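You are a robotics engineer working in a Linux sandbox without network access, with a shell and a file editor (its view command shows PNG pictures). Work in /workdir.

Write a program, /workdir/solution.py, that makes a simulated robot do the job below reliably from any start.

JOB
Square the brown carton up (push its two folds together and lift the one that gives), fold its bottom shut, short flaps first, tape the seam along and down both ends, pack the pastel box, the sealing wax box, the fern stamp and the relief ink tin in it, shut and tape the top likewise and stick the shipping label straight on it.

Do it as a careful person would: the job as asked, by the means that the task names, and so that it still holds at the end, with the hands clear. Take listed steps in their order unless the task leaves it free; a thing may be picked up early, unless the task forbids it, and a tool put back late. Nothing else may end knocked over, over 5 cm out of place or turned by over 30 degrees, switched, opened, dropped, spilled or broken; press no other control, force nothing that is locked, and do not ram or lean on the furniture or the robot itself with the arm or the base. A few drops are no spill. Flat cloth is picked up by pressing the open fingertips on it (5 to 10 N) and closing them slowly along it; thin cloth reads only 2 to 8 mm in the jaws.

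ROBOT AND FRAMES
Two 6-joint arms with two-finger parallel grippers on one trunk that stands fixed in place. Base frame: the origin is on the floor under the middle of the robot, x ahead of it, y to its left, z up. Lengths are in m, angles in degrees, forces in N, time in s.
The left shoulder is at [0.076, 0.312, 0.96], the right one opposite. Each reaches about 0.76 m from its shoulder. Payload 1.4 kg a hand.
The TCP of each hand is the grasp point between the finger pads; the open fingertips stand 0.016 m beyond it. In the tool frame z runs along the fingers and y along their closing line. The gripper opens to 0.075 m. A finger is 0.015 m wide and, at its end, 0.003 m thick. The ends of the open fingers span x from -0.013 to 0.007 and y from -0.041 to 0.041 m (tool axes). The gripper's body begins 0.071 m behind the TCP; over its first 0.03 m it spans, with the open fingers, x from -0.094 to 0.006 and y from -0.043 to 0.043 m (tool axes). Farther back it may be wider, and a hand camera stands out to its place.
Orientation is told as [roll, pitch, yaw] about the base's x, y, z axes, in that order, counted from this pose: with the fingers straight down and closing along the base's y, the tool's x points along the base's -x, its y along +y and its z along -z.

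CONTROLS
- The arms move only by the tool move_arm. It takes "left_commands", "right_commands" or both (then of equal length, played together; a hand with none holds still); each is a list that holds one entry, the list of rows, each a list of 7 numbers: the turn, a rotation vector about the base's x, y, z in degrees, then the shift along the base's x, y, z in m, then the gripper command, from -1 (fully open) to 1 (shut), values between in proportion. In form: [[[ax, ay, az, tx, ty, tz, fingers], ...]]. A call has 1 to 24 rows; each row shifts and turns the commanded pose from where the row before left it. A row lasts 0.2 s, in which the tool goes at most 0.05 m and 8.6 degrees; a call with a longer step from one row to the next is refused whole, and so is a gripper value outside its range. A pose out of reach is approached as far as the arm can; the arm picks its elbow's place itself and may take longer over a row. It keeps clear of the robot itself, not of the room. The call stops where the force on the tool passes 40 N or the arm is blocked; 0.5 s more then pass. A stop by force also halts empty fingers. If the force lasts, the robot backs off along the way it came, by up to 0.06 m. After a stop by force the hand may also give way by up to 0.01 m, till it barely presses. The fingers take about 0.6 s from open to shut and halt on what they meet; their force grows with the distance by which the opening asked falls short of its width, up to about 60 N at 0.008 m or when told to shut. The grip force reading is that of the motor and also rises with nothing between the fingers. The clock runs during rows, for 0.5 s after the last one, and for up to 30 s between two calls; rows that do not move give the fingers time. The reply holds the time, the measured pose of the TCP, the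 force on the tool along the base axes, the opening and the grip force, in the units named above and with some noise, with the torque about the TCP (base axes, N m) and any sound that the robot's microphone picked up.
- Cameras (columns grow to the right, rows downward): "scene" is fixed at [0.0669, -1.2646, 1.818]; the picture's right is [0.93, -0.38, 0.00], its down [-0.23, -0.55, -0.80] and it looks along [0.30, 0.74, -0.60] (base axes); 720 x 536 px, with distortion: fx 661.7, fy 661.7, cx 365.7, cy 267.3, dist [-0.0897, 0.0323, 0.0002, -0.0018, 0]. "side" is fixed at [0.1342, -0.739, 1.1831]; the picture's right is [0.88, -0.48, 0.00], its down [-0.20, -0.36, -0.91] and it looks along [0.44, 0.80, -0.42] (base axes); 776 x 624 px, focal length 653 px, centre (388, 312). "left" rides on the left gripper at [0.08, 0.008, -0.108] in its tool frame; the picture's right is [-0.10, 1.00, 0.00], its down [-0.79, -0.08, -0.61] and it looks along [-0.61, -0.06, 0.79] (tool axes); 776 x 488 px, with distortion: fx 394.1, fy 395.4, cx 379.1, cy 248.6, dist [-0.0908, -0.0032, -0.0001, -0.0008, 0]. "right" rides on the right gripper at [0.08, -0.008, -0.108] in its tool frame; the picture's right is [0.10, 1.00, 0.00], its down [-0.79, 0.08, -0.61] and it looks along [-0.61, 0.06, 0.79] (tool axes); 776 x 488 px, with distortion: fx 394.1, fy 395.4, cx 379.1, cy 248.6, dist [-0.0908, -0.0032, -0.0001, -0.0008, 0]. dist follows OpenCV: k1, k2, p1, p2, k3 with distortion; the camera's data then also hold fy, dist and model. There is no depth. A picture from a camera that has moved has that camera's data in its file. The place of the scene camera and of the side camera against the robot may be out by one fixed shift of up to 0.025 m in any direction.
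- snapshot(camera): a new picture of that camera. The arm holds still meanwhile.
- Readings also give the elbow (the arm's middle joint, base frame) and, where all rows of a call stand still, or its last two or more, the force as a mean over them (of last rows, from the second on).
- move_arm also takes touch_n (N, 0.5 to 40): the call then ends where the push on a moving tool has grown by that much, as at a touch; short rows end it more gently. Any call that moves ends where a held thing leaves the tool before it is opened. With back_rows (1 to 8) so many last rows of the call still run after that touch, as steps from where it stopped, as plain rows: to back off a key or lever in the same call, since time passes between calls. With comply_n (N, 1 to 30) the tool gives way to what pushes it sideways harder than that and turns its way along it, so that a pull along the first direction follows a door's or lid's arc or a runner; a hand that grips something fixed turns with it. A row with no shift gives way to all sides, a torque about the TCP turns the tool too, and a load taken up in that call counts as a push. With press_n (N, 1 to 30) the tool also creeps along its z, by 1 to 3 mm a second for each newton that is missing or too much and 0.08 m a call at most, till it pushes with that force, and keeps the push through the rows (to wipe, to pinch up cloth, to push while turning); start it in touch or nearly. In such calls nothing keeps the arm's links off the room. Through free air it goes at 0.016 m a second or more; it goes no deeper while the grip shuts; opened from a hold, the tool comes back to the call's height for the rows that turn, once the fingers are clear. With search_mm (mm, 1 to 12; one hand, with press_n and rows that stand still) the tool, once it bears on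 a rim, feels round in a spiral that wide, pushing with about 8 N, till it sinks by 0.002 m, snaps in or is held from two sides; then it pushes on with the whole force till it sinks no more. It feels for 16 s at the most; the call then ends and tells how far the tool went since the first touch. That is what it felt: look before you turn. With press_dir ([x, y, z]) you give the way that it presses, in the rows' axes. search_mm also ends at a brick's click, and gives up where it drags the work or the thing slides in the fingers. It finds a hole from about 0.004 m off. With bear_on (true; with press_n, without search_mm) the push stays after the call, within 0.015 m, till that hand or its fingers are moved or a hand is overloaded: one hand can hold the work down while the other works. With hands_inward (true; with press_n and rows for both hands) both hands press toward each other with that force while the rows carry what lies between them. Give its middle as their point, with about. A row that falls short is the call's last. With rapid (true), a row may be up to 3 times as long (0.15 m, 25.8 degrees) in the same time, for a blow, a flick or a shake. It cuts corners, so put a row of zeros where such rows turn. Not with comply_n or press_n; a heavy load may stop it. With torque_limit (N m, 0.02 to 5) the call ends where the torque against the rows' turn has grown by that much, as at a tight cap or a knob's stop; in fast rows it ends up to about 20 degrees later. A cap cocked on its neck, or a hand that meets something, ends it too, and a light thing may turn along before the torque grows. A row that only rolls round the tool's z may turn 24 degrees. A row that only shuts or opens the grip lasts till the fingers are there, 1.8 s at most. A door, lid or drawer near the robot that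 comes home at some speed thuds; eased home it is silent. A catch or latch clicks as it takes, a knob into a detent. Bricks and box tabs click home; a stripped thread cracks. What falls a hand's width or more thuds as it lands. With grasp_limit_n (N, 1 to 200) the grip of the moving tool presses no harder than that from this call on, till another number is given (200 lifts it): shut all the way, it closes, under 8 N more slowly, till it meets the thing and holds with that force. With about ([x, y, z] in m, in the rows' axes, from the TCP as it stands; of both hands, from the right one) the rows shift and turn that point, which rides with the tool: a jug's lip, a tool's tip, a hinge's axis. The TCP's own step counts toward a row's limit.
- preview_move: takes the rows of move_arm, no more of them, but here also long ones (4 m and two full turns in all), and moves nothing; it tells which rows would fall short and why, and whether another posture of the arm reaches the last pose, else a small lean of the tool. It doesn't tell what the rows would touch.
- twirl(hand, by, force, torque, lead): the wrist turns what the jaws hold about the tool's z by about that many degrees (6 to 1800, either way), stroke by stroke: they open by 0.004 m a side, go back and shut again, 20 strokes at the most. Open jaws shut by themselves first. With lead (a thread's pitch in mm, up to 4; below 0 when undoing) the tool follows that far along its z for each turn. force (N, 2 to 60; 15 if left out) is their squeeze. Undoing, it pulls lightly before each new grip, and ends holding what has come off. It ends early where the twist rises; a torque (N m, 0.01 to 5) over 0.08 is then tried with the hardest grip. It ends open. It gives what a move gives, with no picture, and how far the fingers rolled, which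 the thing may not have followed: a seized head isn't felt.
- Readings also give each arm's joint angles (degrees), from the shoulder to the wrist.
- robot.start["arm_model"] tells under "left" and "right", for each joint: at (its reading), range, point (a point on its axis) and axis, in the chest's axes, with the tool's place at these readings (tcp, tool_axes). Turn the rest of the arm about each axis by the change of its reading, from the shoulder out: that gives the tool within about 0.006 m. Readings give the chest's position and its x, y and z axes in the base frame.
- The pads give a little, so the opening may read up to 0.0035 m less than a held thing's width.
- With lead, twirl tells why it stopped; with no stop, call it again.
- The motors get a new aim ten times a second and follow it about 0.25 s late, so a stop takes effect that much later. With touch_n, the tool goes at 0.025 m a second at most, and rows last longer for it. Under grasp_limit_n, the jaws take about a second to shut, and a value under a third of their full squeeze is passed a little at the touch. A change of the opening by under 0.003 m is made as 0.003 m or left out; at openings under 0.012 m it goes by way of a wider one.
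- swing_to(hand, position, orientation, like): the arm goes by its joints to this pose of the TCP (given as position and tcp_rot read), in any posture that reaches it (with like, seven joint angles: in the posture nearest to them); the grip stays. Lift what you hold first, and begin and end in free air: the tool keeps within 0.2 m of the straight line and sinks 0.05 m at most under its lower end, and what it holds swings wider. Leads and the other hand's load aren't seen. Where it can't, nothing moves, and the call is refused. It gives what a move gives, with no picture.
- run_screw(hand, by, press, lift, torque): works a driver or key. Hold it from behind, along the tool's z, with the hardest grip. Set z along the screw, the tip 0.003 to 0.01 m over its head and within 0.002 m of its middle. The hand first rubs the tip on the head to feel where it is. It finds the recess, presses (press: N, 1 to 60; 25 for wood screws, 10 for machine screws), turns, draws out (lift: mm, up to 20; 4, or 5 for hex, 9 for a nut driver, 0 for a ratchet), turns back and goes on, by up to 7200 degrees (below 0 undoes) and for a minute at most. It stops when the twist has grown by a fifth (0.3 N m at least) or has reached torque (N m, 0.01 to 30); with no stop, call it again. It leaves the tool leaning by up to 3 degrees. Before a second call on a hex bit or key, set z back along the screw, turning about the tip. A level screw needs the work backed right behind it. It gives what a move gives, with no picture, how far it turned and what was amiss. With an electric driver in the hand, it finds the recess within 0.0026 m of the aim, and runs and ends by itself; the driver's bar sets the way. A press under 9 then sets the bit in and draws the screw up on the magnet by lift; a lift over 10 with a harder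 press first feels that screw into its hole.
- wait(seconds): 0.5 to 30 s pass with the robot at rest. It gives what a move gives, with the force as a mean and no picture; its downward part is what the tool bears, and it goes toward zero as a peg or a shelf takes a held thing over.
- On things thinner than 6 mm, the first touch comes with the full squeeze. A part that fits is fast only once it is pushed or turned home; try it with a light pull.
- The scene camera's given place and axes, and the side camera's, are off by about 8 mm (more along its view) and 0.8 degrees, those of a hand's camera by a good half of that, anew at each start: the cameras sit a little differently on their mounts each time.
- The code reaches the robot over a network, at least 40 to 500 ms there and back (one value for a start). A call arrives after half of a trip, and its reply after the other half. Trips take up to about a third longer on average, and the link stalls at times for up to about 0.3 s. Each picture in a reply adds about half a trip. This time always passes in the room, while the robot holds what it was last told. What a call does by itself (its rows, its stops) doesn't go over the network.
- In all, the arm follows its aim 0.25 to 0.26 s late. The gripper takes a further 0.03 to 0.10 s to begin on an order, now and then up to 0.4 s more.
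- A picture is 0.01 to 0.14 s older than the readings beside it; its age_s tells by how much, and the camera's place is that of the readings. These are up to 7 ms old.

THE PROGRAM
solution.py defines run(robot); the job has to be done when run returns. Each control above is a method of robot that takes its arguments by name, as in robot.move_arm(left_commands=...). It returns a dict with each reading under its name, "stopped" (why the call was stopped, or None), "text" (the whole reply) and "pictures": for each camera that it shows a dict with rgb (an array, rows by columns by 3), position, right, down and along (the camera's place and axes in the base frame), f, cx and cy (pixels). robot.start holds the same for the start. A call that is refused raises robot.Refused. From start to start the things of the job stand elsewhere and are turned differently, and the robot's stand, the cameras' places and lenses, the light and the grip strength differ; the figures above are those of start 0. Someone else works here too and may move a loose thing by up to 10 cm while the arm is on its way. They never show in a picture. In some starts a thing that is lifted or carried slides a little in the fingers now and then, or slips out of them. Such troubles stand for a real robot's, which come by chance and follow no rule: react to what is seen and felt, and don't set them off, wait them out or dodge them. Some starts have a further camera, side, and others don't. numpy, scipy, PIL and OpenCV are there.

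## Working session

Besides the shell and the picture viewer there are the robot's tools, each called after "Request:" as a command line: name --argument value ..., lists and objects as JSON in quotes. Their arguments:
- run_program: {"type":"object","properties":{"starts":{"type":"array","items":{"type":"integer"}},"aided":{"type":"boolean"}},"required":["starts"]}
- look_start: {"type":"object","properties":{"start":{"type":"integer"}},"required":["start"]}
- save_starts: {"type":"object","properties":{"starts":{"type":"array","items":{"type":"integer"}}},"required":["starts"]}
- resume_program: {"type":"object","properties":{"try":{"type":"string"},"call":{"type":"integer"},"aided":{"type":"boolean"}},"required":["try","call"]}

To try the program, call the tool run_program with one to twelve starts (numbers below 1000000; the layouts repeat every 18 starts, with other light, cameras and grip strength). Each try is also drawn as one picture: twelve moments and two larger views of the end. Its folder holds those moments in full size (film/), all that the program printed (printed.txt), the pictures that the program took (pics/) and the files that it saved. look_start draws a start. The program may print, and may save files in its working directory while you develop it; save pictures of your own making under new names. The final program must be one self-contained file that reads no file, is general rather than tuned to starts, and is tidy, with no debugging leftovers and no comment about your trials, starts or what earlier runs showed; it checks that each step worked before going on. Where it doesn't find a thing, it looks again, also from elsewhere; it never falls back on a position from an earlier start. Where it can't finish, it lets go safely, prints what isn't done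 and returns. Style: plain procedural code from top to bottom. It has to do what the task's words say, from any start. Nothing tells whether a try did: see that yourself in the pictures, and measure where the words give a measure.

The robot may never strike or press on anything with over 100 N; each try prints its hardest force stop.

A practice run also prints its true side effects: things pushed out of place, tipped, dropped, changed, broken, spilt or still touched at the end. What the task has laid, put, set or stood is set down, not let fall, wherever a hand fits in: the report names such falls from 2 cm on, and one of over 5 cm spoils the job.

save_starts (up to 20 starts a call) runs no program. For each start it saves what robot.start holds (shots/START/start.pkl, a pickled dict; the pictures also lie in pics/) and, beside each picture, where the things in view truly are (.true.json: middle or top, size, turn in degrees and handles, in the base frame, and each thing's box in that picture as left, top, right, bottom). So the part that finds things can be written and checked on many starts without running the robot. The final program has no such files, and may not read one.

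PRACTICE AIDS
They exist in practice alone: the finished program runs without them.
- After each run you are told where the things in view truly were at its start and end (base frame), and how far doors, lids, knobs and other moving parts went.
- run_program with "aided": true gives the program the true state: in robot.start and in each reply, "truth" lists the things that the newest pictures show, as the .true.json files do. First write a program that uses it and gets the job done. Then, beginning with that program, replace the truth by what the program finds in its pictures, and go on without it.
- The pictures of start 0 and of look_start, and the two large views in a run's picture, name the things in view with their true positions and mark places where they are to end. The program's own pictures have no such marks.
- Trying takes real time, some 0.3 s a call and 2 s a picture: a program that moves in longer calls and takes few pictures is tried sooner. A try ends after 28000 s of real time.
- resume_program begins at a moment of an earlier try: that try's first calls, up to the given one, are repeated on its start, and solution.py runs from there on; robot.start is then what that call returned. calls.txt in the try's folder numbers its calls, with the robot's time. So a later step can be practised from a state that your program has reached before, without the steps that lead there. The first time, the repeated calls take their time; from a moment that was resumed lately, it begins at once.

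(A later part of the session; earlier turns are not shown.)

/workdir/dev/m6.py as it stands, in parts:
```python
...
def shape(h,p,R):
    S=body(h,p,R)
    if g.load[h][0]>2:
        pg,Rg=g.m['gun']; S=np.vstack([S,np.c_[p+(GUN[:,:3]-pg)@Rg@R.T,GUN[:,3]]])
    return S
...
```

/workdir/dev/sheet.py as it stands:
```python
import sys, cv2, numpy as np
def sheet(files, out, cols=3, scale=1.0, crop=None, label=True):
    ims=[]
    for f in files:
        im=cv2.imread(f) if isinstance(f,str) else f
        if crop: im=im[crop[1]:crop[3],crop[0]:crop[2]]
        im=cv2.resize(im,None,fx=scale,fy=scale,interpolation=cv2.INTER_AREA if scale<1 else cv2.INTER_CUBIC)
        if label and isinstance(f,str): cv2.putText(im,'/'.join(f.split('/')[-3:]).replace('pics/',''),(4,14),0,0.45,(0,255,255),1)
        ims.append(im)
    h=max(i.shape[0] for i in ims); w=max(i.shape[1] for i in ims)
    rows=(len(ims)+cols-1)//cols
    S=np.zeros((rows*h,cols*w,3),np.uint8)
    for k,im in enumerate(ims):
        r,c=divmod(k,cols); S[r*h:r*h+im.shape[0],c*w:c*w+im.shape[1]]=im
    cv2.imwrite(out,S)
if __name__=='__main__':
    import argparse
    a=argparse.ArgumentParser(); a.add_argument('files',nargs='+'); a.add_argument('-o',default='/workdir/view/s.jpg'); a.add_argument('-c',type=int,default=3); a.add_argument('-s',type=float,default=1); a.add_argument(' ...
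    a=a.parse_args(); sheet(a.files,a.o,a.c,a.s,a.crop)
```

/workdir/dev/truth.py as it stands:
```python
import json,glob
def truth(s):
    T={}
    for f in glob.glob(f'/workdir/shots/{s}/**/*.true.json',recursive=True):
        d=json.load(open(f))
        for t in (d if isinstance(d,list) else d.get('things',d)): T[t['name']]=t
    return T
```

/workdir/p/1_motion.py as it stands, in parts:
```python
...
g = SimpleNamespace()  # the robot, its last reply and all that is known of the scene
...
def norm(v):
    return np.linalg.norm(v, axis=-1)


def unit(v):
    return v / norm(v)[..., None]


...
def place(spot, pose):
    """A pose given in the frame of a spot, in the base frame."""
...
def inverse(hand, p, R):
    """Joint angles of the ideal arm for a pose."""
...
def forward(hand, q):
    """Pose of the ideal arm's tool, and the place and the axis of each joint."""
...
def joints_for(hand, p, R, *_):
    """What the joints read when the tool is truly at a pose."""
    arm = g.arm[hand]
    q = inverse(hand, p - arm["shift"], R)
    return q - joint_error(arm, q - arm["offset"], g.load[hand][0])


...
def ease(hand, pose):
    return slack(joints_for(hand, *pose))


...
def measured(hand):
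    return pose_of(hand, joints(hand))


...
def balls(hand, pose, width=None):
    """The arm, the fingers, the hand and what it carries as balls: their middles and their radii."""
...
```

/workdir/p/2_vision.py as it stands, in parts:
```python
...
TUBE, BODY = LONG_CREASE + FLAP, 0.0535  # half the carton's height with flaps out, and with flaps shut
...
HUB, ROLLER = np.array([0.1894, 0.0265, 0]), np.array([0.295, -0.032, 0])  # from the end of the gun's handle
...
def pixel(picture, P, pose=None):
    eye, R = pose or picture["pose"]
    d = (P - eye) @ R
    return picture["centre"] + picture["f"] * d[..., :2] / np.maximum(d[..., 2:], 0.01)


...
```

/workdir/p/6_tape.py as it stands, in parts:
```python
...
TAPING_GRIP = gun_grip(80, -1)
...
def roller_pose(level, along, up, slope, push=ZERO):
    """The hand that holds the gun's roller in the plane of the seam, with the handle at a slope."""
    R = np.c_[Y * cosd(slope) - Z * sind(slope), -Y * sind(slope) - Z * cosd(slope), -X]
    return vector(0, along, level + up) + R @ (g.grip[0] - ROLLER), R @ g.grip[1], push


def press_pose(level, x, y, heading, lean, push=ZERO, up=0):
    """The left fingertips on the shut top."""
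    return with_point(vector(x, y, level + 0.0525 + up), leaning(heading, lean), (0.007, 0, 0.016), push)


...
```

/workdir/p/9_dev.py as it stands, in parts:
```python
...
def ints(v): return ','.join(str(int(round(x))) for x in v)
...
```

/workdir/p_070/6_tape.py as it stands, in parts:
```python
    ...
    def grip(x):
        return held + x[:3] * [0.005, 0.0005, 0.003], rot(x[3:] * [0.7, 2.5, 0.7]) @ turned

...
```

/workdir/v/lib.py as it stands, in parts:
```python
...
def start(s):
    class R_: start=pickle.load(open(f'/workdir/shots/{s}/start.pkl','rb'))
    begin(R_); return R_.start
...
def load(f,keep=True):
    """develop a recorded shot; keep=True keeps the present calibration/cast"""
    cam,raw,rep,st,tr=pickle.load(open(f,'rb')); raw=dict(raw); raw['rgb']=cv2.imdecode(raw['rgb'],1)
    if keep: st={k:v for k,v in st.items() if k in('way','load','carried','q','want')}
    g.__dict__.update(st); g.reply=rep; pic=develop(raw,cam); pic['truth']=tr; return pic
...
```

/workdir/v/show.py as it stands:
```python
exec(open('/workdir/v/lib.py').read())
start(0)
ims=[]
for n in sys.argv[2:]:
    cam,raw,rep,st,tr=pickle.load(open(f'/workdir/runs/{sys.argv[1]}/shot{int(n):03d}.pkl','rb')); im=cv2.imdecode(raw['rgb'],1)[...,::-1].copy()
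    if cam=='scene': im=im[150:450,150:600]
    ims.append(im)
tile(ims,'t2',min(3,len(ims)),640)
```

```bash
cd /workdir; cat v/lib.py; grep -n -B1 -E 'roll shift' runs/075_start36/log.txt | grep shot; python3 - <<'E'
import pickle
c,raw,r,st,seen=pickle.load(open('/workdir/runs/075_start36/shot004.pkl','rb'))
print(c, seen['red tape gun'])
print([k for k in seen])
E
```

```text
import sys,pickle,glob,json,time,os
sys.path.insert(0,'/workdir/dev')
from truth import truth
from sheet import sheet
for f in sorted(glob.glob('/workdir/p/[1-8]*.py')): exec(compile(open(f).read(),f,'exec'))
np.set_printoptions(precision=3,suppress=True,linewidth=170)
def start(s):
    class R_: start=pickle.load(open(f'/workdir/shots/{s}/start.pkl','rb'))
    begin(R_); return R_.start
def bgr(L): return np.clip(np.exp(L)-10,0,255).astype(np.uint8)[...,::-1].copy()
def dots(im,uv,col,r=1):
    for p in np.reshape(uv,(-1,2)): cv2.circle(im,tuple(int(round(x*8)) for x in np.clip(p,-999,3000)),int(8*r),col,-1,cv2.LINE_AA,3)
    return im
def load(f,keep=True):
    """develop a recorded shot; keep=True keeps the present calibration/cast"""
    cam,raw,rep,st,tr=pickle.load(open(f,'rb')); raw=dict(raw); raw['rgb']=cv2.imdecode(raw['rgb'],1)
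    if keep: st={k:v for k,v in st.items() if k in('way','load','carried','q','want')}
    g.__dict__.update(st); g.reply=rep; pic=develop(raw,cam); pic['truth']=tr; return pic
def shots(run): return sorted(glob.glob(f'/workdir/runs/{run}/shot*.pkl'))
def overlay(pic,solids,col=(0,255,0),im=None):
    im=bgr(pic['log']) if im is None else im; return dots(im,pixel(pic,outline(solids,pic['pose'][0])[0]),col)
def tile(ims,name,cols=3,w=520):
    ims=[cv2.resize(i,(w,int(w*0.66)),interpolation=cv2.INTER_AREA) for i in ims]
    while len(ims)%cols: ims.append(ims[0]*0)
    cv2.imwrite(f'/workdir/view/{name}.jpg',np.vstack([np.hstack(ims[i:i+cols]) for i in range(0,len(ims),cols)]),[1,85])
def run_data(run):
    start(0); g.arm,g.scene_error,g.carton,g.cast,g.table=pickle.load(open(f'/workdir/runs/{run}/cal.pkl','rb')); pics=[load(f) for f in shots(run)]
    tr={}
    for p in pics[::-1]: tr.update(p['truth'])
    return pics,tr
15-   shot 1 right
32-   shot 5 right
150-   shot 10 right
167-   shot 14 right
242-   shot 15 right
294-   shot 23 right
312-   shot 27 right
395-   shot 28 right
742-   shot 88 right
759-   shot 92 right
842-   shot 93 right
scene {'name': 'red tape gun', 'centre': [0.561, -0.496, 0.814], 'size': [0.307, 0.125, 0.058], 'yaw': 35.0, 'tilt': 0, 'foot_top_z': [0.785, 0.843], 'handles': [[0.494, -0.564, 0.814]]}
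['pastel box', 'brown carton inside', 'sealing wax box', 'fern stamp', 'relief ink tin', 'shipping label', 'brown carton back bottom flap', 'brown carton right bottom flap', 'brown carton front bottom flap', 'brown carton back wall', 'brown carton left bottom flap', 'brown carton right wall', 'brown carton left wall', 'brown carton back top flap', 'brown carton right top flap', 'brown carton front top flap', 'red tape gun', 'brown carton left top flap', 'brown carton', 'label feeder', 'cream twine cone', 'leaflet', 'green twine cone']
```

```bash
cd /workdir; cat > /tmp/a.py <<'E'
exec(open('/workdir/v/lib.py').read())
start(0)
for n in (1,5,10,14,15,23,27,28,88,92,93):
    pic=load(f'/workdir/runs/075_start36/shot{n:03d}.pkl',False); t=pic['truth']['red tape gun']
    p,R=measured('right'); 
    if g.grip is None: grip=TAPING_GRIP
    else: grip=g.grip
    G=R@grip[1].T; o=p-G@grip[0]
    H=np.array(t['handles'][0]); C=np.array(t['centre'])
    print(n,'H in believed gun frame',((H-o)@G*1000).round(),'C',((C-o)@G*1000).round(),'tilt',t['tilt'],'believed tilt',np.degrees(np.arccos(G[2,2])).round(1),'yaw',t['yaw'], 'Gz',G[:,2].round(2), 'size',t['size'], t['foot_top_z'])
E
python3 /tmp/a.py; python3 v/show.py 075_start36 1 5 10 14 23 27 88 92 93
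```

```text
1 H in believed gun frame [57. -1.  5.] C [151.  17.   5.] tilt 0 believed tilt 0.2 yaw 35.0 Gz [ 0. -0.  1.] size [0.307, 0.125, 0.058] [0.72, 0.778]
5 H in believed gun frame [ 50. -10.   3.] C [142.  11.   0.] tilt 91 believed tilt 89.9 yaw 130.0 Gz [-0.74 -0.68  0.  ] size [0.307, 0.125, 0.058] [0.777, 1.099]
10 H in believed gun frame [58. -0. -3.] C [151.  17.  -3.] tilt 0 believed tilt 0.4 yaw 35.0 Gz [-0.01 -0.    1.  ] size [0.307, 0.125, 0.058] [0.72, 0.778]
14 H in believed gun frame [ 47. -11.  -2.] C [140.  10. -10.] tilt 93 believed tilt 89.6 yaw 130.0 Gz [-0.67 -0.74  0.01] size [0.307, 0.125, 0.058] [0.777, 1.1]
15 H in believed gun frame [46. -7. -1.] C [140.  14.  -9.] tilt 94 believed tilt 89.8 yaw 123.0 Gz [-0.67 -0.74  0.  ] size [0.307, 0.125, 0.058] [0.92, 1.253]
23 H in believed gun frame [56. -1.  2.] C [150.  15.   2.] tilt 0 believed tilt 0.6 yaw 33.0 Gz [ 0.01 -0.01  1.  ] size [0.307, 0.125, 0.058] [0.72, 0.778]
27 H in believed gun frame [ 50. -11.   1.] C [143.   9.  -2.] tilt 91 believed tilt 89.8 yaw 136.0 Gz [-0.67 -0.75  0.  ] size [0.307, 0.125, 0.058] [0.777, 1.098]
28 H in believed gun frame [49. -6.  2.] C [142.  14.  -0.] tilt 91 believed tilt 89.7 yaw 133.0 Gz [-0.67 -0.74  0.  ] size [0.307, 0.125, 0.058] [0.916, 1.247]
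88 H in believed gun frame [56.  0.  5.] C [150.  17.   4.] tilt 0 believed tilt 0.5 yaw 31.0 Gz [ 0.   -0.01  1.  ] size [0.307, 0.125, 0.058] [0.72, 0.778]
92 H in believed gun frame [48. -8.  3.] C [141.  12.  -1.] tilt 92 believed tilt 89.7 yaw 127.0 Gz [-0.76 -0.65  0.01] size [0.307, 0.125, 0.058] [0.709, 1.03]
93 H in believed gun frame [53. -2.  4.] C [146.  17.   1.] tilt 92 believed tilt 89.6 yaw 124.0 Gz [-0.76 -0.65  0.01] size [0.307, 0.125, 0.058] [0.842, 1.173]
```

View /workdir/view/show.jpg

```text
The path /workdir/view/show.jpg does not exist. Please provide a valid path.
```

```bash
cd /workdir; cat v/show.py; ls -t view | head -3
```

```text
exec(open('/workdir/v/lib.py').read())
start(0)
ims=[]
for n in sys.argv[2:]:
    cam,raw,rep,st,tr=pickle.load(open(f'/workdir/runs/{sys.argv[1]}/shot{int(n):03d}.pkl','rb')); im=cv2.imdecode(raw['rgb'],1)[...,::-1].copy()
    if cam=='scene': im=im[150:450,150:600]
    ims.append(im)
tile(ims,'t2',min(3,len(ims)),640)
t2.jpg
a.jpg
t.jpg
```

View /workdir/view/t2.jpg

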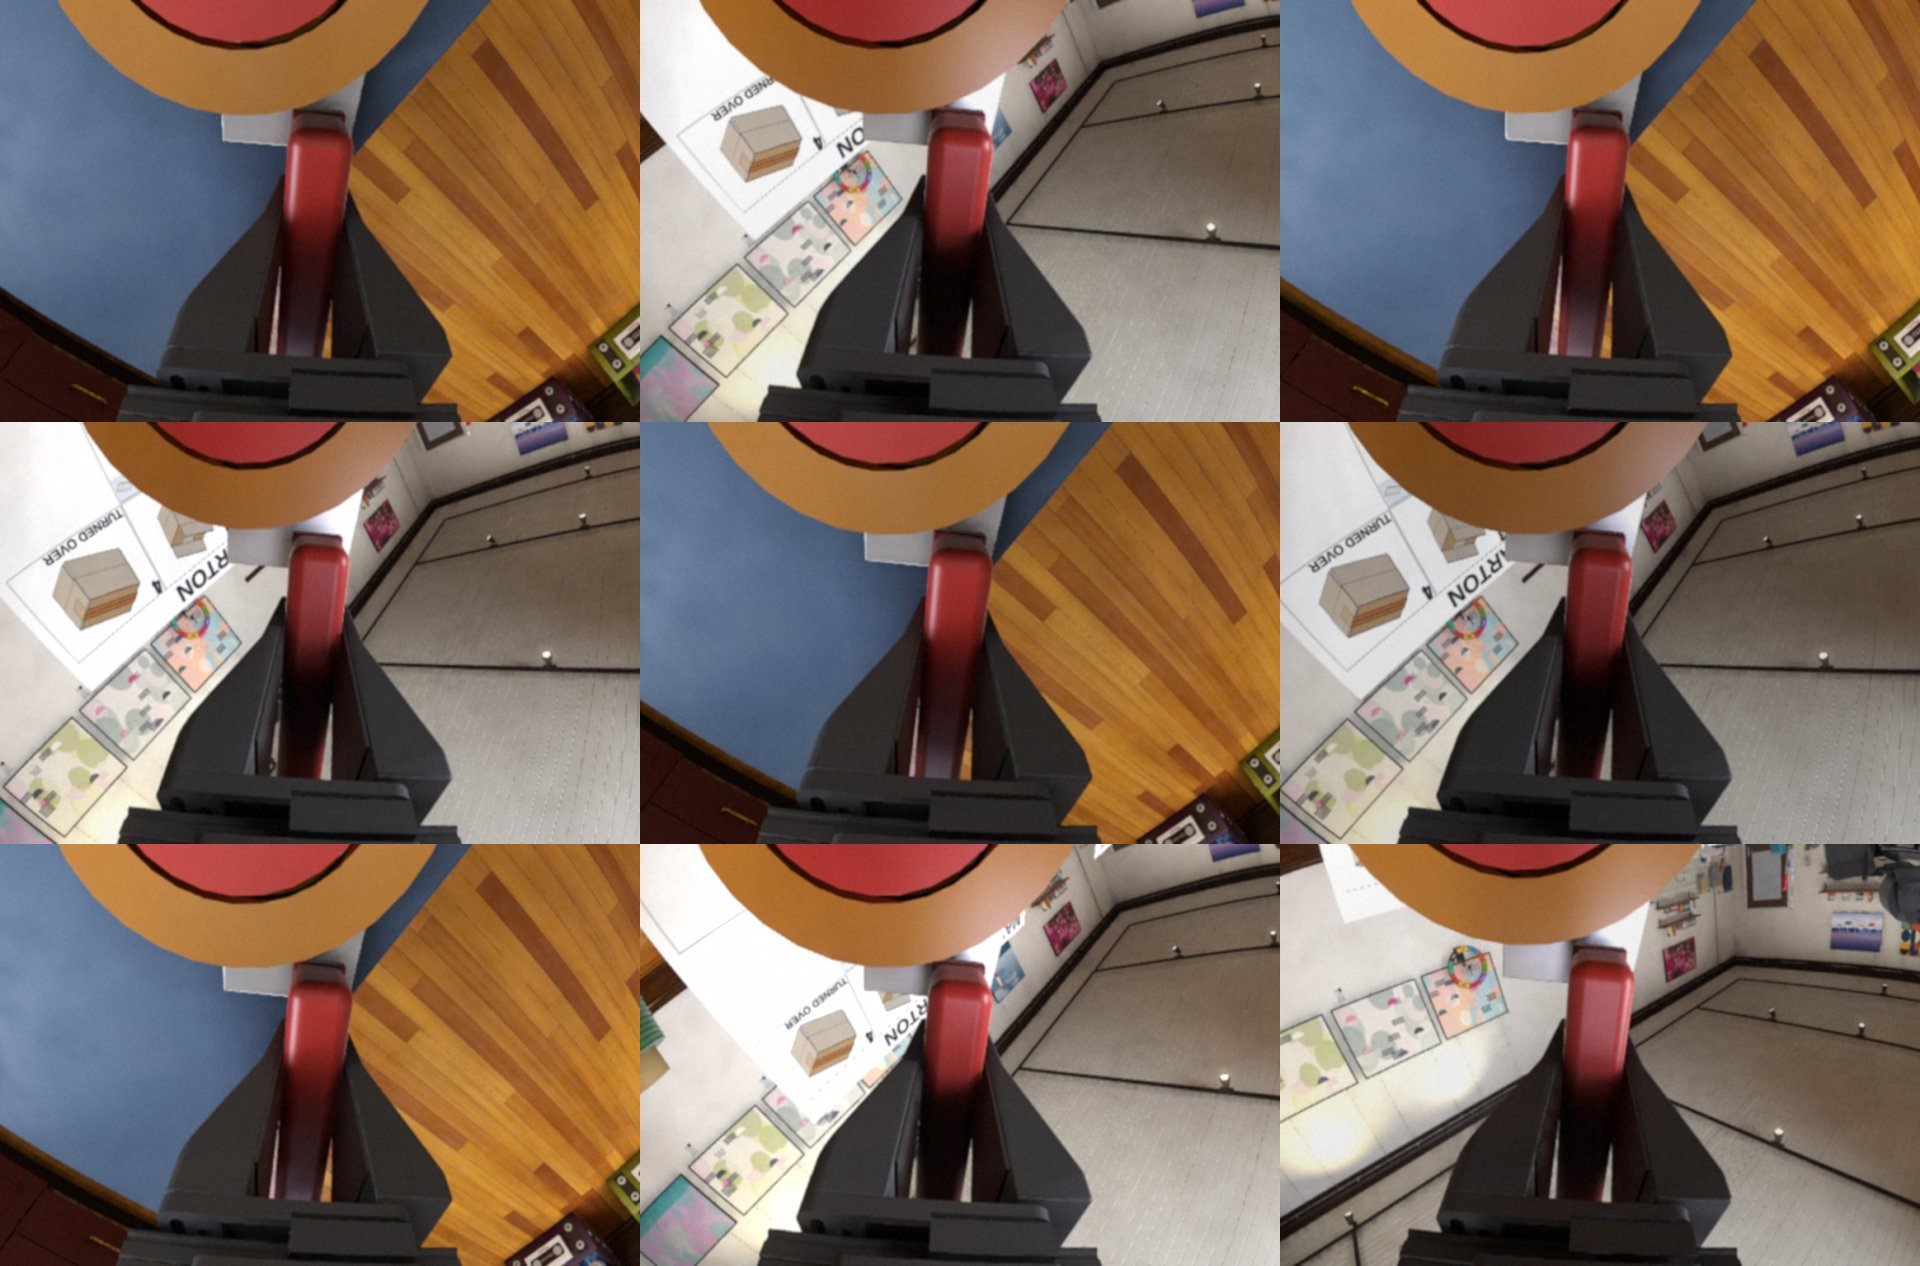

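```bash
cd /workdir; cat > /tmp/a.py <<'E'
exec(open('/workdir/v/lib.py').read())
start(0)
pic=load(f'/workdir/runs/075_start36/shot005.pkl',False)
g.jaws={'left':0,'right':0.022}
for spot,level in (((0.476,-0.1,42),TUBE),((0.466,-0.11,48),TUBE),((0.469,-0.104,48),TUBE),((0.474,-0.1,40),BODY)):
  spot=np.array(spot); print(spot)
  L=place(spot,press_pose(level,0.053,0.045,-146,72)); a=balls('left',L)
  for st in ((0.03,0.063,82),(0.087,0.063,98),(0.097,0.074,115),(0.097,0.084,124),(0.116,0.072,132),(0.129,0.056,143),(0.128,0.037,144),(0.119,0.002,143),(0.133,0,115),(0.15,0.1,115)):
    Rr=place(spot,roller_pose(level,*st)); b=balls('right',Rr)
    d=norm(a[0][:,None]-b[0][None])-a[1][:,None]-b[1]; i,j=np.unravel_index(d.argmin(),d.shape)
    print('  ',st,round(d.min()*1000),i,j,(a[0][i]*1000).round(),(b[0][j]*1000).round(), round(float(ease('right',Rr))))
E
python3 /tmp/a.py; sed -n '/^def choose_spot/,/^def drag/p' p/5_carton.py; grep -n "def suits" -A16 p/5_carton.py
```

```text
[ 0.476 -0.1   42.   ]
   (0.03, 0.063, 82) 32 11 31 [487. -29. 903.] [ 476. -100.  926.] 47
   (0.087, 0.063, 98) 21 15 31 [485. -28. 903.] [433. -53. 933.] 52
   (0.097, 0.074, 115) 31 17 31 [491.   2. 925.] [420. -38. 950.] 53
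   (0.097, 0.084, 124) 34 14 31 [497.  17. 955.] [417. -34. 962.] 52
   (0.116, 0.072, 132) 40 14 31 [497.  17. 955.] [401. -16. 951.] 54
   (0.129, 0.056, 143) 27 5 29 [ 271.  224. 1133.] [ 256.  145. 1089.] 48
   (0.128, 0.037, 144) 34 4 29 [ 235.  238. 1098.] [ 254.  146. 1066.] 47
   (0.119, 0.002, 143) 51 23 34 [484.  44. 997.] [380.   7. 964.] 42
   (0.133, 0, 115) 39 23 35 [484.  44. 997.] [403. -18. 984.] 44
   (0.15, 0.1, 115) 42 23 31 [484.  44. 997.] [385.   1. 976.] 47
[ 0.466 -0.11  48.   ]
   (0.03, 0.063, 82) 32 11 31 [469. -38. 903.] [ 466. -110.  926.] 47
   (0.087, 0.063, 98) 21 15 31 [467. -38. 903.] [419. -67. 933.] 53
   (0.097, 0.074, 115) 31 17 31 [471.  -7. 925.] [404. -54. 950.] 50
   (0.097, 0.084, 124) 34 14 31 [475.   9. 955.] [400. -51. 962.] 49
   (0.116, 0.072, 132) 40 14 31 [475.   9. 955.] [382. -35. 951.] 45
   (0.129, 0.056, 143) 46 21 31 [460.  44. 950.] [367. -21. 935.] 41
   (0.128, 0.037, 144) 50 21 31 [460.  44. 950.] [368. -21. 915.] 38
   (0.119, 0.002, 143) 51 23 34 [458.  34. 997.] [359. -14. 964.] 33
   (0.133, 0, 115) 39 23 35 [458.  34. 997.] [384. -37. 984.] 36
   (0.15, 0.1, 115) 42 23 31 [458.  34. 997.] [365. -19. 976.] 52
[ 0.469 -0.104 48.   ]
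   (0.03, 0.063, 82) 32 11 31 [472. -32. 903.] [ 469. -104.  926.] 46
   (0.087, 0.063, 98) 21 15 31 [470. -32. 903.] [422. -61. 933.] 54
   (0.097, 0.074, 115) 31 17 31 [474.  -1. 925.] [407. -48. 950.] 51
   (0.097, 0.084, 124) 34 14 31 [478.  15. 955.] [403. -45. 962.] 50
   (0.116, 0.072, 132) 40 14 31 [478.  15. 955.] [385. -29. 951.] 46
   (0.129, 0.056, 143) 46 21 31 [463.  50. 950.] [370. -15. 935.] 42
   (0.128, 0.037, 144) 50 21 31 [463.  50. 950.] [371. -15. 915.] 39
   (0.119, 0.002, 143) 51 23 34 [461.  40. 997.] [362.  -8. 964.] 35
   (0.133, 0, 115) 39 23 35 [461.  40. 997.] [387. -31. 984.] 38
   (0.15, 0.1, 115) 42 23 31 [461.  40. 997.] [368. -13. 976.] 51
[ 0.474 -0.1   40.   ]
   (0.03, 0.063, 82) 32 11 31 [487. -29. 834.] [ 474. -100.  857.] 51
   (0.087, 0.063, 98) 21 15 31 [485. -29. 834.] [433. -51. 865.] 44
   (0.097, 0.074, 115) 31 17 31 [493.   1. 857.] [421. -36. 882.] 45
   (0.097, 0.084, 124) 34 14 31 [499.  16. 886.] [417. -32. 893.] 46
   (0.116, 0.072, 132) 40 14 31 [499.  16. 886.] [402. -14. 882.] 46
   (0.129, 0.056, 143) 30 4 29 [ 253.  231. 1073.] [ 262.  152. 1021.] 40
   (0.128, 0.037, 144) 42 4 29 [ 253.  231. 1073.] [261. 154. 998.] 35
   (0.119, 0.002, 143) 51 23 34 [487.  44. 929.] [381.  10. 896.] 27
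   (0.133, 0, 115) 39 23 35 [487.  44. 929.] [403. -16. 915.] 37
   (0.15, 0.1, 115) 42 23 31 [487.  44. 929.] [387.   4. 908.] 52
def choose_spot(what, wish, turns, *scorers):
    """The spot that suits all scorers and lies nearest to a wish."""
    spots = options(np.arange(0.26, 0.56, 0.01), np.arange(-0.32, 0.17, 0.02), turns).T
    score = np.full(len(spots), 5.0)
    for scorer in scorers:
        score = np.minimum(score, scorer(spots))
        rank = score - 12 * norm((spots - wish) * [1, 1, 0.003])
        keep = np.argsort(-rank)[:max(60, (score > 0).sum())]
        spots, score, rank = spots[keep], score[keep], rank[keep]
    D.plan = score[0]
    log("   spot", what, spots[0], score[0])
    return best(spots, rank + 100 * (score > -4) - 50, what)


def drag_pose(hand, x, y, heading, lean, up=0):
16:def suits(spots, moments, width=0.03):
17-    """Scores of spots for moments that are given in their frame."""
18-    return rate(placed(spots, moments), surroundings(), TABLE_TOP, width)
19-
20-
21-def room(spots, overhang=0.015, **state):
22-    """Scores of spots as places for the carton in some state: clear of other things and firmly on the table."""
23-    P = at(spots[..., None, :], within(g.carton["spot"], carton_points(**state)))
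24-    depth = within(g.table, P)[..., :2].min((-1, -2))
25-    return 400 * np.minimum(distance(P, surroundings()).min(-1) - 0.008, depth + overhang)
26-
27-
28-def choose_spot(what, wish, turns, *scorers):
29-    """The spot that suits all scorers and lies nearest to a wish."""
30-    spots = options(np.arange(0.26, 0.56, 0.01), np.arange(-0.32, 0.17, 0.02), turns).T
31-    score = np.full(len(spots), 5.0)
32-    for scorer in scorers:
```

```bash
cd /workdir; grep -n -E '^ *[0-9]+ ' runs/075_start36/calls.txt | awk '$0~/57[0-9]\.|58[0-5]\./' | cut -c1-250 | head; ls runs/075_start36/film; cat runs/075_start36/printed.txt | tail -20; cat > /tmp/a.py <<'E'
exec(open('/workdir/v/lib.py').read())
start(0)
pic=load(f'/workdir/runs/075_start36/shot005.pkl',False)
g.jaws={'left':0,'right':0.022}
spot=np.array((0.476,-0.1,42)); level=TUBE
L=place(spot,press_pose(level,0.053,0.045,-146,72)); a=balls('left',L); print((a[0][:11]*1000).round(), joints_for('left',*L))
b=balls('right',place(spot,roller_pose(level,0.108,0.073,124))); print((b[0][19:]*1000).round())
for k in ('cream twine cone','green twine cone','leaflet'): print(pic['truth'].get(k))
E
python3 /tmp/a.py
```

```text
246:246 572.4 s move_arm
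247:247 573.8 s move_arm
248:248 576.6 s move_arm
249:249 580.1 s move_arm
250:250 583.4 s move_arm
251:251 585.6 s move_arm
00_0s.png
01_50s.png
02_175s.png
03_290s.png
04_483s.png
05_792s.png
06_934s.png
07_1106s.png
08_1227s.png
09_1321s.png
10_1524s.png
11_1570s.png
shut and tape: the gun is caught
shut and tape: the tape does not hold the flaps from end to end
pack: an arm fell short of its way: stopped in row 1 (left hand): the held thing left the tool; the commanded pose is now the measured one
[[  90.  297.  955.]
 [ 126.  282.  991.]
 [ 162.  267. 1026.]
 [ 199.  253. 1062.]
 [ 235.  238. 1098.]
 [ 271.  224. 1133.]
 [ 328.  201. 1168.]
 [ 370.  184. 1143.]
 [ 412.  167. 1118.]
 [ 454.  150. 1092.]
 [ 497.  133. 1067.]] [ 22.173  47.568  70.762  35.959  21.18  -65.471]
[[ 281.   45. 1164.]
 [ 270.   22. 1114.]
 [ 293.   -3. 1137.]
 [ 255.   44. 1154.]
 [ 277.   19. 1177.]
 [ 240.   -4. 1152.]
 [ 207.  -28. 1158.]
 [ 263.  -39. 1090.]
 [ 274.  -58. 1038.]
 [ 287.  -72. 1051.]
 [ 319.   75. 1161.]
 [ 334.   58. 1128.]
 [ 409.  -26.  951.]
 [ 404.  -20.  918.]
 [ 406.  -23. 1014.]
 [ 414.  -31. 1037.]
 [ 404.  -20. 1059.]
 [ 387.   -1. 1057.]
 [ 379.    7. 1033.]
 [ 389.   -3. 1012.]]
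{'name': 'cream twine cone', 'centre': [0.885, 0.187, 0.787], 'size': [0.092, 0.092, 0.135], 'yaw': -90.0, 'tilt': 0, 'foot_top_z': [0.72, 0.855]}
{'name': 'green twine cone', 'centre': [0.885, -0.443, 0.787], 'size': [0.092, 0.092, 0.135], 'yaw': -90.0, 'tilt': 0, 'foot_top_z': [0.72, 0.855]}
{'name': 'leaflet', 'centre': [0.874, 0.53, 0.853], 'size': [0.42, 0.193, 0.265], 'yaw': -90.0, 'tilt': 0, 'foot_top_z': [0.72, 0.985]}
```

View /workdir/runs/075_start36/film/10_1524s.png

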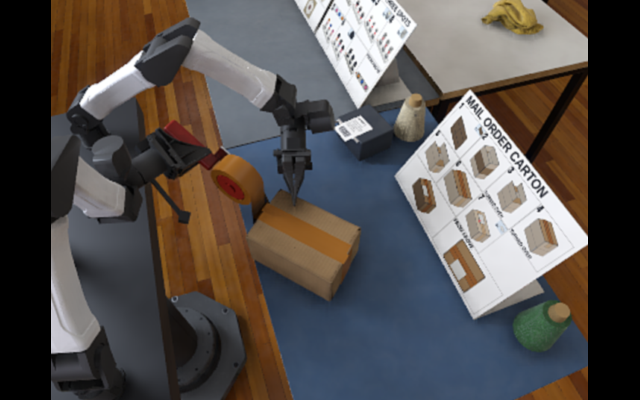

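```bash
cd /workdir; cat > /tmp/a.py <<'E'
exec(open('/workdir/v/lib.py').read())
start(0)
for n in range(88,97):
    pic=load(f'/workdir/runs/075_start36/shot{n:03d}.pkl',False)
    if pic['log'].shape[1]==720: sc=pic
pic=load(f'/workdir/runs/075_start36/shot092.pkl',False)
g.jaws={'left':0,'right':0.022}
spot=np.array((0.474,-0.1,40)); level=BODY
im=cv2.imread('/workdir/runs/075_start36/film/10_1524s.png')[:,51:589]; im=cv2.resize(im,(1440,1072))
for h,P in (('left',place(spot,press_pose(level,0.053,0.045,-146,72))),('right',place(spot,roller_pose(level,0.119,0.005,143)))):
    c,r=balls(h,P); uv=pixel(sc,c)*2; d=norm(c-sc['pose'][0])
    for u,rr,dd in zip(uv,r,d): cv2.circle(im,tuple(int(x) for x in u),int(1323*rr/dd),(0,255,0),1)
cv2.imwrite('/workdir/view/a.jpg',im[:700,:900])
E
python3 /tmp/a.py
```

```text
(no output)
```

View /workdir/view/a.jpg

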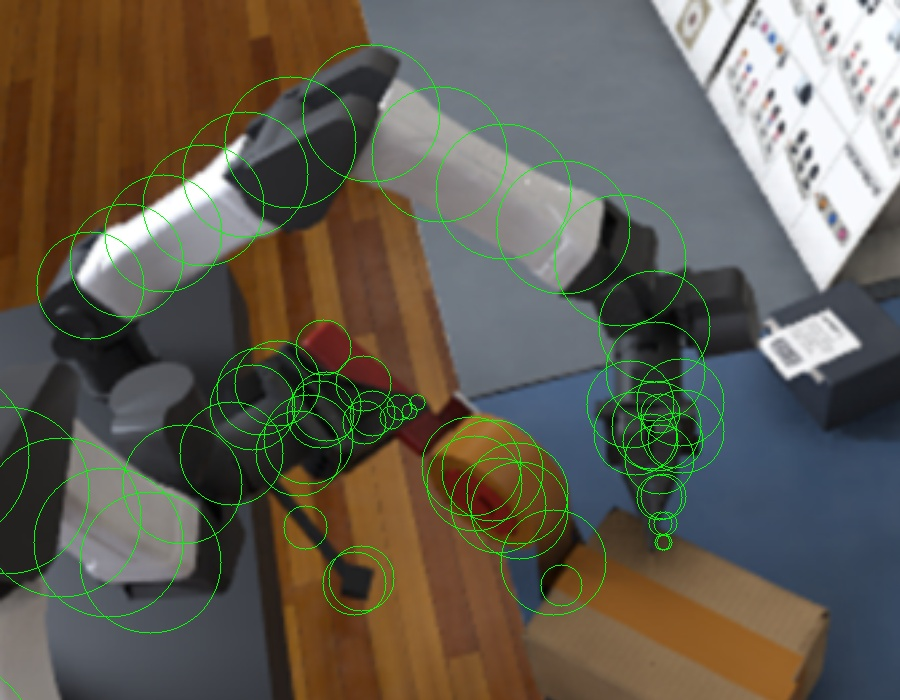

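```bash
cd /workdir; cat > /tmp/a.py <<'E'
exec(open('/workdir/v/lib.py').read())
start(0)
pic=load(f'/workdir/runs/075_start36/shot005.pkl',False)
g.jaws={'left':0,'right':0.022}
for spot,level in (((0.473,-0.097,42.6),TUBE),((0.466,-0.11,48),TUBE),((0.469,-0.104,48),TUBE),((0.474,-0.1,40),BODY)):
  spot=np.array(spot); print(spot)
  L=place(spot,press_pose(level,0.053,0.045,-146,72)); q=inverse('left',L[0]-g.arm['left']['shift'],L[1]); _,_,pl,pins=forward('left',q); pl=pl+g.arm['left']['shift']
  u=unit(pl[3]-pl[2]); F=np.c_[u,pins[2],np.cross(u,pins[2])]
  for st in ((0.097,0.074,115),(0.107,0.073,124),(0.116,0.072,132),(0.129,0.056,143),(0.128,0.037,144),(0.119,0.002,143)):
    p,R,_=place(spot,roller_pose(level,*st)); G=R@g.grip[1].T; o=p-G@g.grip[0]
    pts={'end':o,'hub':o+G@HUB,'body':p+R@[-0.094,0,-0.071],'body2':p+R@[-0.094,-0.043,-0.09],'body3':p+R@[-0.094,0.043,-0.09]}
    print('  ',st,*[f'{k} {ints(1000*(v-pl[2])@F)}' for k,v in pts.items()])
E
sed -i '1a def ints(v): return ",".join(str(int(round(x))) for x in v)' /tmp/a.py; python3 /tmp/a.py; grep -h -A3 -B3 "leant" runs/0[4-7]*/printed.txt runs/07[0-4]*/log.txt 2>/dev/null | grep leant | sort | uniq -c | sort -rn | head -20
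```

```text
[ 0.473 -0.097 42.6  ]
   (0.097, 0.074, 115) end 116,-140,95 hub 253,-185,-32 body 90,-183,96 body2 109,-216,123 body3 52,-183,68
   (0.107, 0.073, 124) end 76,-117,63 hub 228,-172,-40 body 50,-160,62 body2 63,-191,94 body3 16,-160,30
   (0.116, 0.072, 132) end 45,-98,29 hub 207,-161,-50 body 17,-140,28 body2 26,-170,63 body3 -12,-142,-8
   (0.129, 0.056, 143) end 12,-74,-36 hub 183,-146,-82 body -16,-116,-39 body2 -14,-143,-1 body3 -39,-120,-80
   (0.128, 0.037, 144) end 17,-73,-59 hub 188,-146,-101 body -12,-115,-62 body2 -10,-141,-23 body3 -34,-119,-103
   (0.119, 0.002, 143) end 36,-78,-86 hub 208,-151,-131 body 8,-120,-88 body2 10,-147,-50 body3 -15,-125,-129
[ 0.466 -0.11  48.   ]
   (0.097, 0.074, 115) end 134,-157,100 hub 292,-189,-2 body 113,-203,100 body2 131,-232,132 body3 80,-208,67
   (0.107, 0.073, 124) end 96,-141,61 hub 267,-180,-15 body 75,-186,59 body2 88,-215,95 body3 47,-193,23
   (0.116, 0.072, 132) end 68,-127,23 hub 247,-172,-29 body 47,-173,20 body2 54,-200,58 body3 23,-180,-20
   (0.129, 0.056, 143) end 43,-110,-48 hub 227,-161,-64 body 21,-155,-53 body2 20,-180,-13 body3 5,-164,-96
   (0.128, 0.037, 144) end 51,-110,-70 hub 234,-161,-83 body 29,-155,-75 body2 27,-179,-35 body3 13,-164,-118
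   (0.119, 0.002, 143) end 75,-113,-93 hub 258,-164,-109 body 53,-158,-98 body2 52,-183,-58 body3 37,-168,-141
[ 0.469 -0.104 48.   ]
   (0.097, 0.074, 115) end 132,-155,99 hub 288,-188,-6 body 111,-201,98 body2 129,-231,129 body3 77,-206,65
   (0.107, 0.073, 124) end 94,-138,60 hub 264,-179,-18 body 73,-184,58 body2 85,-212,93 body3 44,-190,21
   (0.116, 0.072, 132) end 66,-124,22 hub 243,-171,-32 body 44,-169,19 body2 51,-197,56 body3 20,-176,-21
   (0.129, 0.056, 143) end 40,-106,-49 hub 223,-160,-67 body 18,-151,-54 body2 17,-176,-14 body3 1,-160,-97
   (0.128, 0.037, 144) end 48,-106,-71 hub 231,-160,-85 body 25,-150,-76 body2 24,-175,-36 body3 9,-159,-119
   (0.119, 0.002, 143) end 72,-110,-94 hub 254,-163,-112 body 49,-154,-99 body2 48,-180,-59 body3 33,-163,-142
[ 0.474 -0.1   40.   ]
   (0.097, 0.074, 115) end 95,-134,70 hub 243,-183,-41 body 67,-176,67 body2 81,-210,96 body3 32,-174,35
   (0.107, 0.073, 124) end 60,-109,34 hub 220,-169,-52 body 31,-151,29 body2 40,-183,62 body3 1,-149,-7
   (0.116, 0.072, 132) end 33,-88,-3 hub 200,-157,-64 body 4,-129,-8 body2 8,-160,27 body3 -21,-130,-48
   (0.129, 0.056, 143) end 9,-62,-72 hub 181,-141,-98 body -20,-103,-78 body2 -24,-130,-40 body3 -38,-106,-122
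   (0.128, 0.037, 144) end 16,-61,-93 hub 189,-140,-116 body -13,-101,-100 body2 -17,-128,-62 body3 -31,-105,-144
   (0.119, 0.002, 143) end 39,-67,-118 hub 211,-146,-144 body 10,-107,-124 body2 6,-135,-86 body3 -9,-110,-168
```

```bash
cd /workdir; grep -v -E 'shot|fit |^    [a-z~^]|^     *[~^]|^  File|^$' runs/075_start36/log.txt | cut -c1-200 | awk '/^== 18/{p=1} /^== 21/{p=0} p'; cat p/4_goods.py
```

```text
== 18 pack fern stamp t=1150.0 real=1328
t1151.3 L 395,-36,981 e0,-2,-1/0 F0,0,1 m8 w49.3 
t1154.9 L 552,254,834 e-3,2,-3/0 F-1,0,2 m14 
t1157.2 L 562,241,782 e-1,-2,1/1 F0,0,1 m15 
t1158.7 L 562,241,751 e-2,-2,0/1 F-1,0,2 m16 
t1161.8 L 560,240,746 e-4,-3,-4/1 F-1,0,2 m16 w43.5 
t1163.3 L 560,240,783 e-3,-3,-3/1 F0,0,3 m15 w43.5 
t1165.5 L 589,237,994 e-2,-3,0/1 F1,0,-1 m15 w43.5 
t1168.7 L 396,26,955 e0,0,-1/0 F0,0,1 m7 w43.5 
   LOCATED 433,23,-2 sq92 fl0,0,0,0 moved2 err 2,0,0.1 th87
t1173.2 L 398,24,943 e0,0,-3/0 F0,0,1 m6 w43.5 
t1175.8 L 398,24,800 e0,0,-1/0 F0,0,0 m19 w43.5 
t1177.4 L 398,24,775 e0,0,-1/0 F0,0,1 m20 w43.5 
   low fern stamp [0.409, 0.024, 0.754] 16
t1179.0 L 398,24,775 e0,0,-1/0 F0,0,0 m20 w57.5 
t1181.1 L 396,27,924 e-2,2,-2/0 F0,1,6 m6 w57.5 
   in fern stamp [-0.027 -0.     0.016] 0
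== 19 pack relief ink tin t=1181.1 real=1388
t1182.9 L 393,29,1027 e0,1,1/0 F0,0,0 m6 w57.5 
t1186.0 L 416,360,848 e1,0,0/1 F0,0,1 m35 
t1188.0 L 413,362,789 e0,-1,-1/0 F0,0,0 m39 
t1189.5 L 412,362,759 e0,-1,-1/0 F0,0,1 m40 
t1192.3 L 411,362,758 e-1,-1,-2/0 F0,0,1 m40 w49.0 
t1193.8 L 412,363,793 e0,-1,-2/0 F0,0,2 m39 w49.0 
t1195.1 L 429,365,836 e0,-1,0/0 F0,0,1 m39 w49.0 
t1198.8 L 401,25,960 e-3,1,-6/1 F0,0,3 m5 w47.9 
   LOCATED 433,23,-2 sq92 fl0,0,0,0 moved1 err 2,0,0.2 th87
t1202.9 L 403,23,951 e-1,0,-5/1 F0,0,2 m7 w47.9 
t1203.9 L 403,26,956 e-1,2,0/1 F0,0,3 m7 w47.9 
t1206.4 L 402,24,807 e-2,1,-4/1 F0,0,2 m16 w47.6 
   TEXT ['stopped in row 1 (left hand): the held thing left the tool; the commanded pose is now the measured one']
t1207.8 L 402,23,807 e0,0,0/0 F0,0,2 m17 w26.9 
FAIL Traceback (most recent call last):
<run_path>.Trouble: an arm fell short of its way: stopped in row 1 (left hand): the held thing left the tool; the commanded pose is now the measured one
RETRY pack an arm fell short of its way: stopped in row 1 (left hand): the held thing left the tool; the commanded pose is now the measured one
t1209.1 L 401,25,802 e-1,2,-4/0 F0,0,2 m17 
t1211.2 L 419,24,864 e-2,1,0/0 F0,0,1 m5 
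   SWING left
t1213.3 L 419,23,865 e-2,0,1/0 F0,0,0 m5 
t1214.6 R 132,-511,991 e-2,1,1/0 F0,0,-1 m16 
t1215.9 R 132,-511,991 e-2,1,1/0 F0,0,0 m16 
t1218.0 R 133,-531,1046 e-1,0,-1/1 F0,0,0 m3 
t1221.3 L 289,301,991 e-1,1,1/0 F0,0,-1 m19 
t1222.7 R 138,-516,993 e0,0,3/1 F0,0,-2 m16 
t1225.7 L 314,161,1089 e0,-1,-2/1 F0,1,1 m10 
   LOCATED 432,23,-2 sq92 fl0,0,0,0 moved1 err 1,0,0.1 th87
== 20 pack relief ink tin t=1225.7 real=1457
   spot stand the carton [ 0.44 -0.06  0.  ] 5.0


# ---------------------------------------------------------------- handling the goods

def best(choices, score, what, least=0):
    """The row of choices with the best score."""
    if score.max() < least:
        raise Trouble("no way within reach to " + what)
    return choices[score.argmax()]


def grip_pose(name, spot, turn, lean, tilt, packing=False):
    """The hand on one of the goods: at its middle, or for packing high up and near one end."""
    length, _, height = GOODS[name]
    back = (length / 2 - 0.017) * (packing and name != "relief ink tin")
    tips = height - 0.011 if packing else max(height - 0.017, 0.005)
    R = leaning(0, lean) @ about(X, tilt)
    p = vector(-back, 0, tips + 0.016 * cosd(lean) + 0.007 * sind(lean) + 0.02 * np.abs(sind(tilt)))
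    return place(spot + vector(0, 0, turn), (p, R))


def grips(hand, name, spot, packing=False):
    """Ways to grip one of the goods, as rows (turn, lean, tilt), and their scores for a spot or each of a stack."""
    tin = name == "relief ink tin"
    turns = range(0, 360, 15) if tin else np.add.outer((0, 180), [0] if packing else (-16, -8, 0, 8, 16)).ravel()
    if packing:
        turn, lean, tilt = options(turns, (0, 4) if tin else (17, 20, 23), [0])
    else:
        turn, lean, tilt = options(np.r_[turns, (90, 270) * (name == "fern stamp")], np.r_[0:49:6, 52, 56],
                                   range(-18, 19, 6))
    pose = grip_pose(name, spot[..., None, :], turn, lean, tilt, packing)
    score = rate([{hand: pose}, {hand: raised(pose, 0.04)}], surroundings([name]), TABLE_TOP, jaws_for(name))
    doubt = 0.1 * np.abs(tilt) + 0.02 * lean + 0.1 * np.abs(wrap(turn, 90)) * (not tin)
    return np.c_[turn, lean, tilt], np.where(score > 0, np.maximum(np.minimum(score, 5) - doubt + 3, 0.1), score)


def jaws_for(name):
    return min(GOODS[name][1] + 0.028, 0.075)


def holds(hand, low, high):
    if not low < opening(hand) < high:
        raise Trouble("the hand does not hold what it should")


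def pick(hand, name, packing=False):
    """Lifts one of the goods a little."""
    for _ in range(4):
        spot = g.goods[name]
        grip = best(*grips(hand, name, spot, packing), "grip the " + name)
        travel(**{hand: hover(hand, grip_pose(name, spot, *grip, packing))}, jaws={hand: jaws_for(name)})
        watch = g.want[hand]
        found = seek(partial(find_top, name), hand, spot, 0.13)
        found[2] = spot[2] + wrap(found[2] - spot[2], 180) * (name != "relief ink tin")
        g.goods[name] = found
        if norm((found - spot) * [1, 1, 0.001]) < 0.015 and g.want[hand] is watch:
            break
    else:
        raise Trouble("the " + name + " is not where it was seen")
    pose = grip_pose(name, g.goods[name], *grip, packing)
    go(**{hand: raised(pose, 0.03)}, step=0.025)
    settle(hand, within=0.003)
    go(**{hand: pose}, step=0.012)
    go(jaws={hand: 0}, grasp_limit_n=18)
    length, width, _ = GOODS[name]
    holds(hand, width - 0.005, length + 0.003)
    g.held = SimpleNamespace(hand=hand, name=name, grip=grip, pose=pose, spot=g.goods.pop(name), width=opening(hand))
    go(**{hand: raised(pose, 0.035)}, step=0.015)


def hover(hand, pose):
    """A pose from which the camera sees what the hand would grip at another, leaning no more than reach demands."""
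    out = np.cross(unit((pose[0] - shoulder(hand)) * [1, 1, 0]), Z)
    p, R = pose[0] + 0.088 * unit(Z - 2 * pose[1][:, 2]), about(out, np.arange(0, 40, 3.0)) @ pose[1]
    return p, R[np.argmax(np.minimum(ease(hand, (p, R)), 5))]


def carry(pose):
    """Takes what is held through free air."""
    length, width, _ = GOODS[g.held.name]
    g.carried[g.held.hand] = np.array([(x, 0, 0.012, width / 2) for x in (-length / 3, length / 3)])
    travel(**{g.held.hand: pose})


def let_go():
    """Opens the hand that has one of the goods, if that is still in it."""
    hand, width = g.held.hand, g.held.width
    holds(hand, width - 0.006, 1)
    g.held, g.carried[hand] = None, np.zeros((0, 4))
    go(jaws={hand: min(width + 0.014, 0.075)}, rows=3, grasp_limit_n=200)


def set_down(spot, pose):
    """Sets what is held down at a spot, with the hand at a pose."""
    hand, name = g.held.hand, g.held.name
    carry(raised(pose, 0.035))
    go(**{hand: raised(pose, -0.001)}, step=0.012)
    let_go()
    g.goods[name] = spot
    go(**{hand: raised(pose, 0.045)}, step=0.025)


def put_back(tips):
    """Sets what is held down where it was taken.  If it has left the hand at its place in tips, finds it again."""
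    held = g.held
    if held and opening(held.hand) > held.width - 0.006:
        set_down(held.spot, held.pose)
    elif held:
        g.held, g.carried[held.hand] = None, np.zeros((0, 4))
        if g.carton["lying"] or (np.abs(within(g.carton["spot"], tips[held.hand])[:2]) > (0.06, 0.095)).any():
            g.goods[held.name] = spot = np.r_[tips[held.hand][:2], held.spot[2]]
            g.goods[held.name] = seek(partial(find_top, held.name), held.hand, spot, 0.13)


def free_spots(hand, name, spots):
    """Scores of spots as places to set one of the goods down."""
    corners = at(spots[:, None], options((-0.5, 0, 0.5), (-0.5, 0.5), [0.3]).T * GOODS[name])
    gap = distance(corners, surroundings([name]) + carton_solids()).min(1)
    return np.minimum(400 * (gap - 0.025), 400 * (within(g.table, corners)[..., 0].min(1) - 0.015))


def shift():
    """Sets one of the goods down where the left hand can take it: if the left hand does so, out of the way."""
    ways = [(min(grips(hand, name, g.goods[name])[1].max(), 1.5 + 4 * (hand == "left")), g.goods[name][1], hand, name)
            for name in waiting() for hand in SIDE]
    if not ways:
        return
    hand, name = max(ways)[2:]
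    other = OTHER[hand]
    if g.want[other][0][1] * SIDE[other] < 0.28:
        park(other)
    pick(hand, name)
    turn, lean, tilt = g.held.grip
    x, y, yaw = options(np.arange(0.24, 0.62, 0.025), np.arange(0.21, 0.56, 0.03) if hand == "left" else np.arange(-0.2, 0.1, 0.025),
                        (-30, -15, 0, 15, 30))
    spots = vector(x, y, yaw + azimuth(vector(x, y, 0) - shoulder(hand)))
    score = free_spots(hand, name, spots)
    spots, score = spots[score > 0], score[score > 0]
    pose = grip_pose(name, spots, 0, lean, tilt)
    score = np.minimum(score, rate([{hand: pose}, {hand: raised(pose, 0.035)}], surroundings([name]), TABLE_TOP, 0.075))
    spots, score = spots[np.argsort(-score)[:150]], np.sort(score)[::-1][:150]
    score = np.minimum(score, grips("left", name, spots, hand == "left")[1].max(1))
    aside = np.abs(wrap(spots[:, 2] - azimuth(origin(spots) - shoulder(hand))))
    spot = best(spots, np.where(score > 0, np.minimum(score, 6) + 6 - 12 * np.abs(spots[:, 1] - 0.3) - 0.02 * aside, -1), "set the " + name + " down")
    set_down(spot + 90 * Z * (turn % 180 == 90), grip_pose(name, spot, 0, lean, tilt))


def waiting():
    """The goods that do not yet lie ready for packing."""
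    return [name for name, spot in g.goods.items() if spot[1] < 0.2 or grips("left", name, spot, True)[1].max() < 1]


def clear_goods():
    """Moves the goods out of the carton's way, to where the left hand can take them for packing."""
    for _ in range(12):
        if not waiting():
            return
        attempt(shift)
    raise Trouble("the goods are in the way")
```

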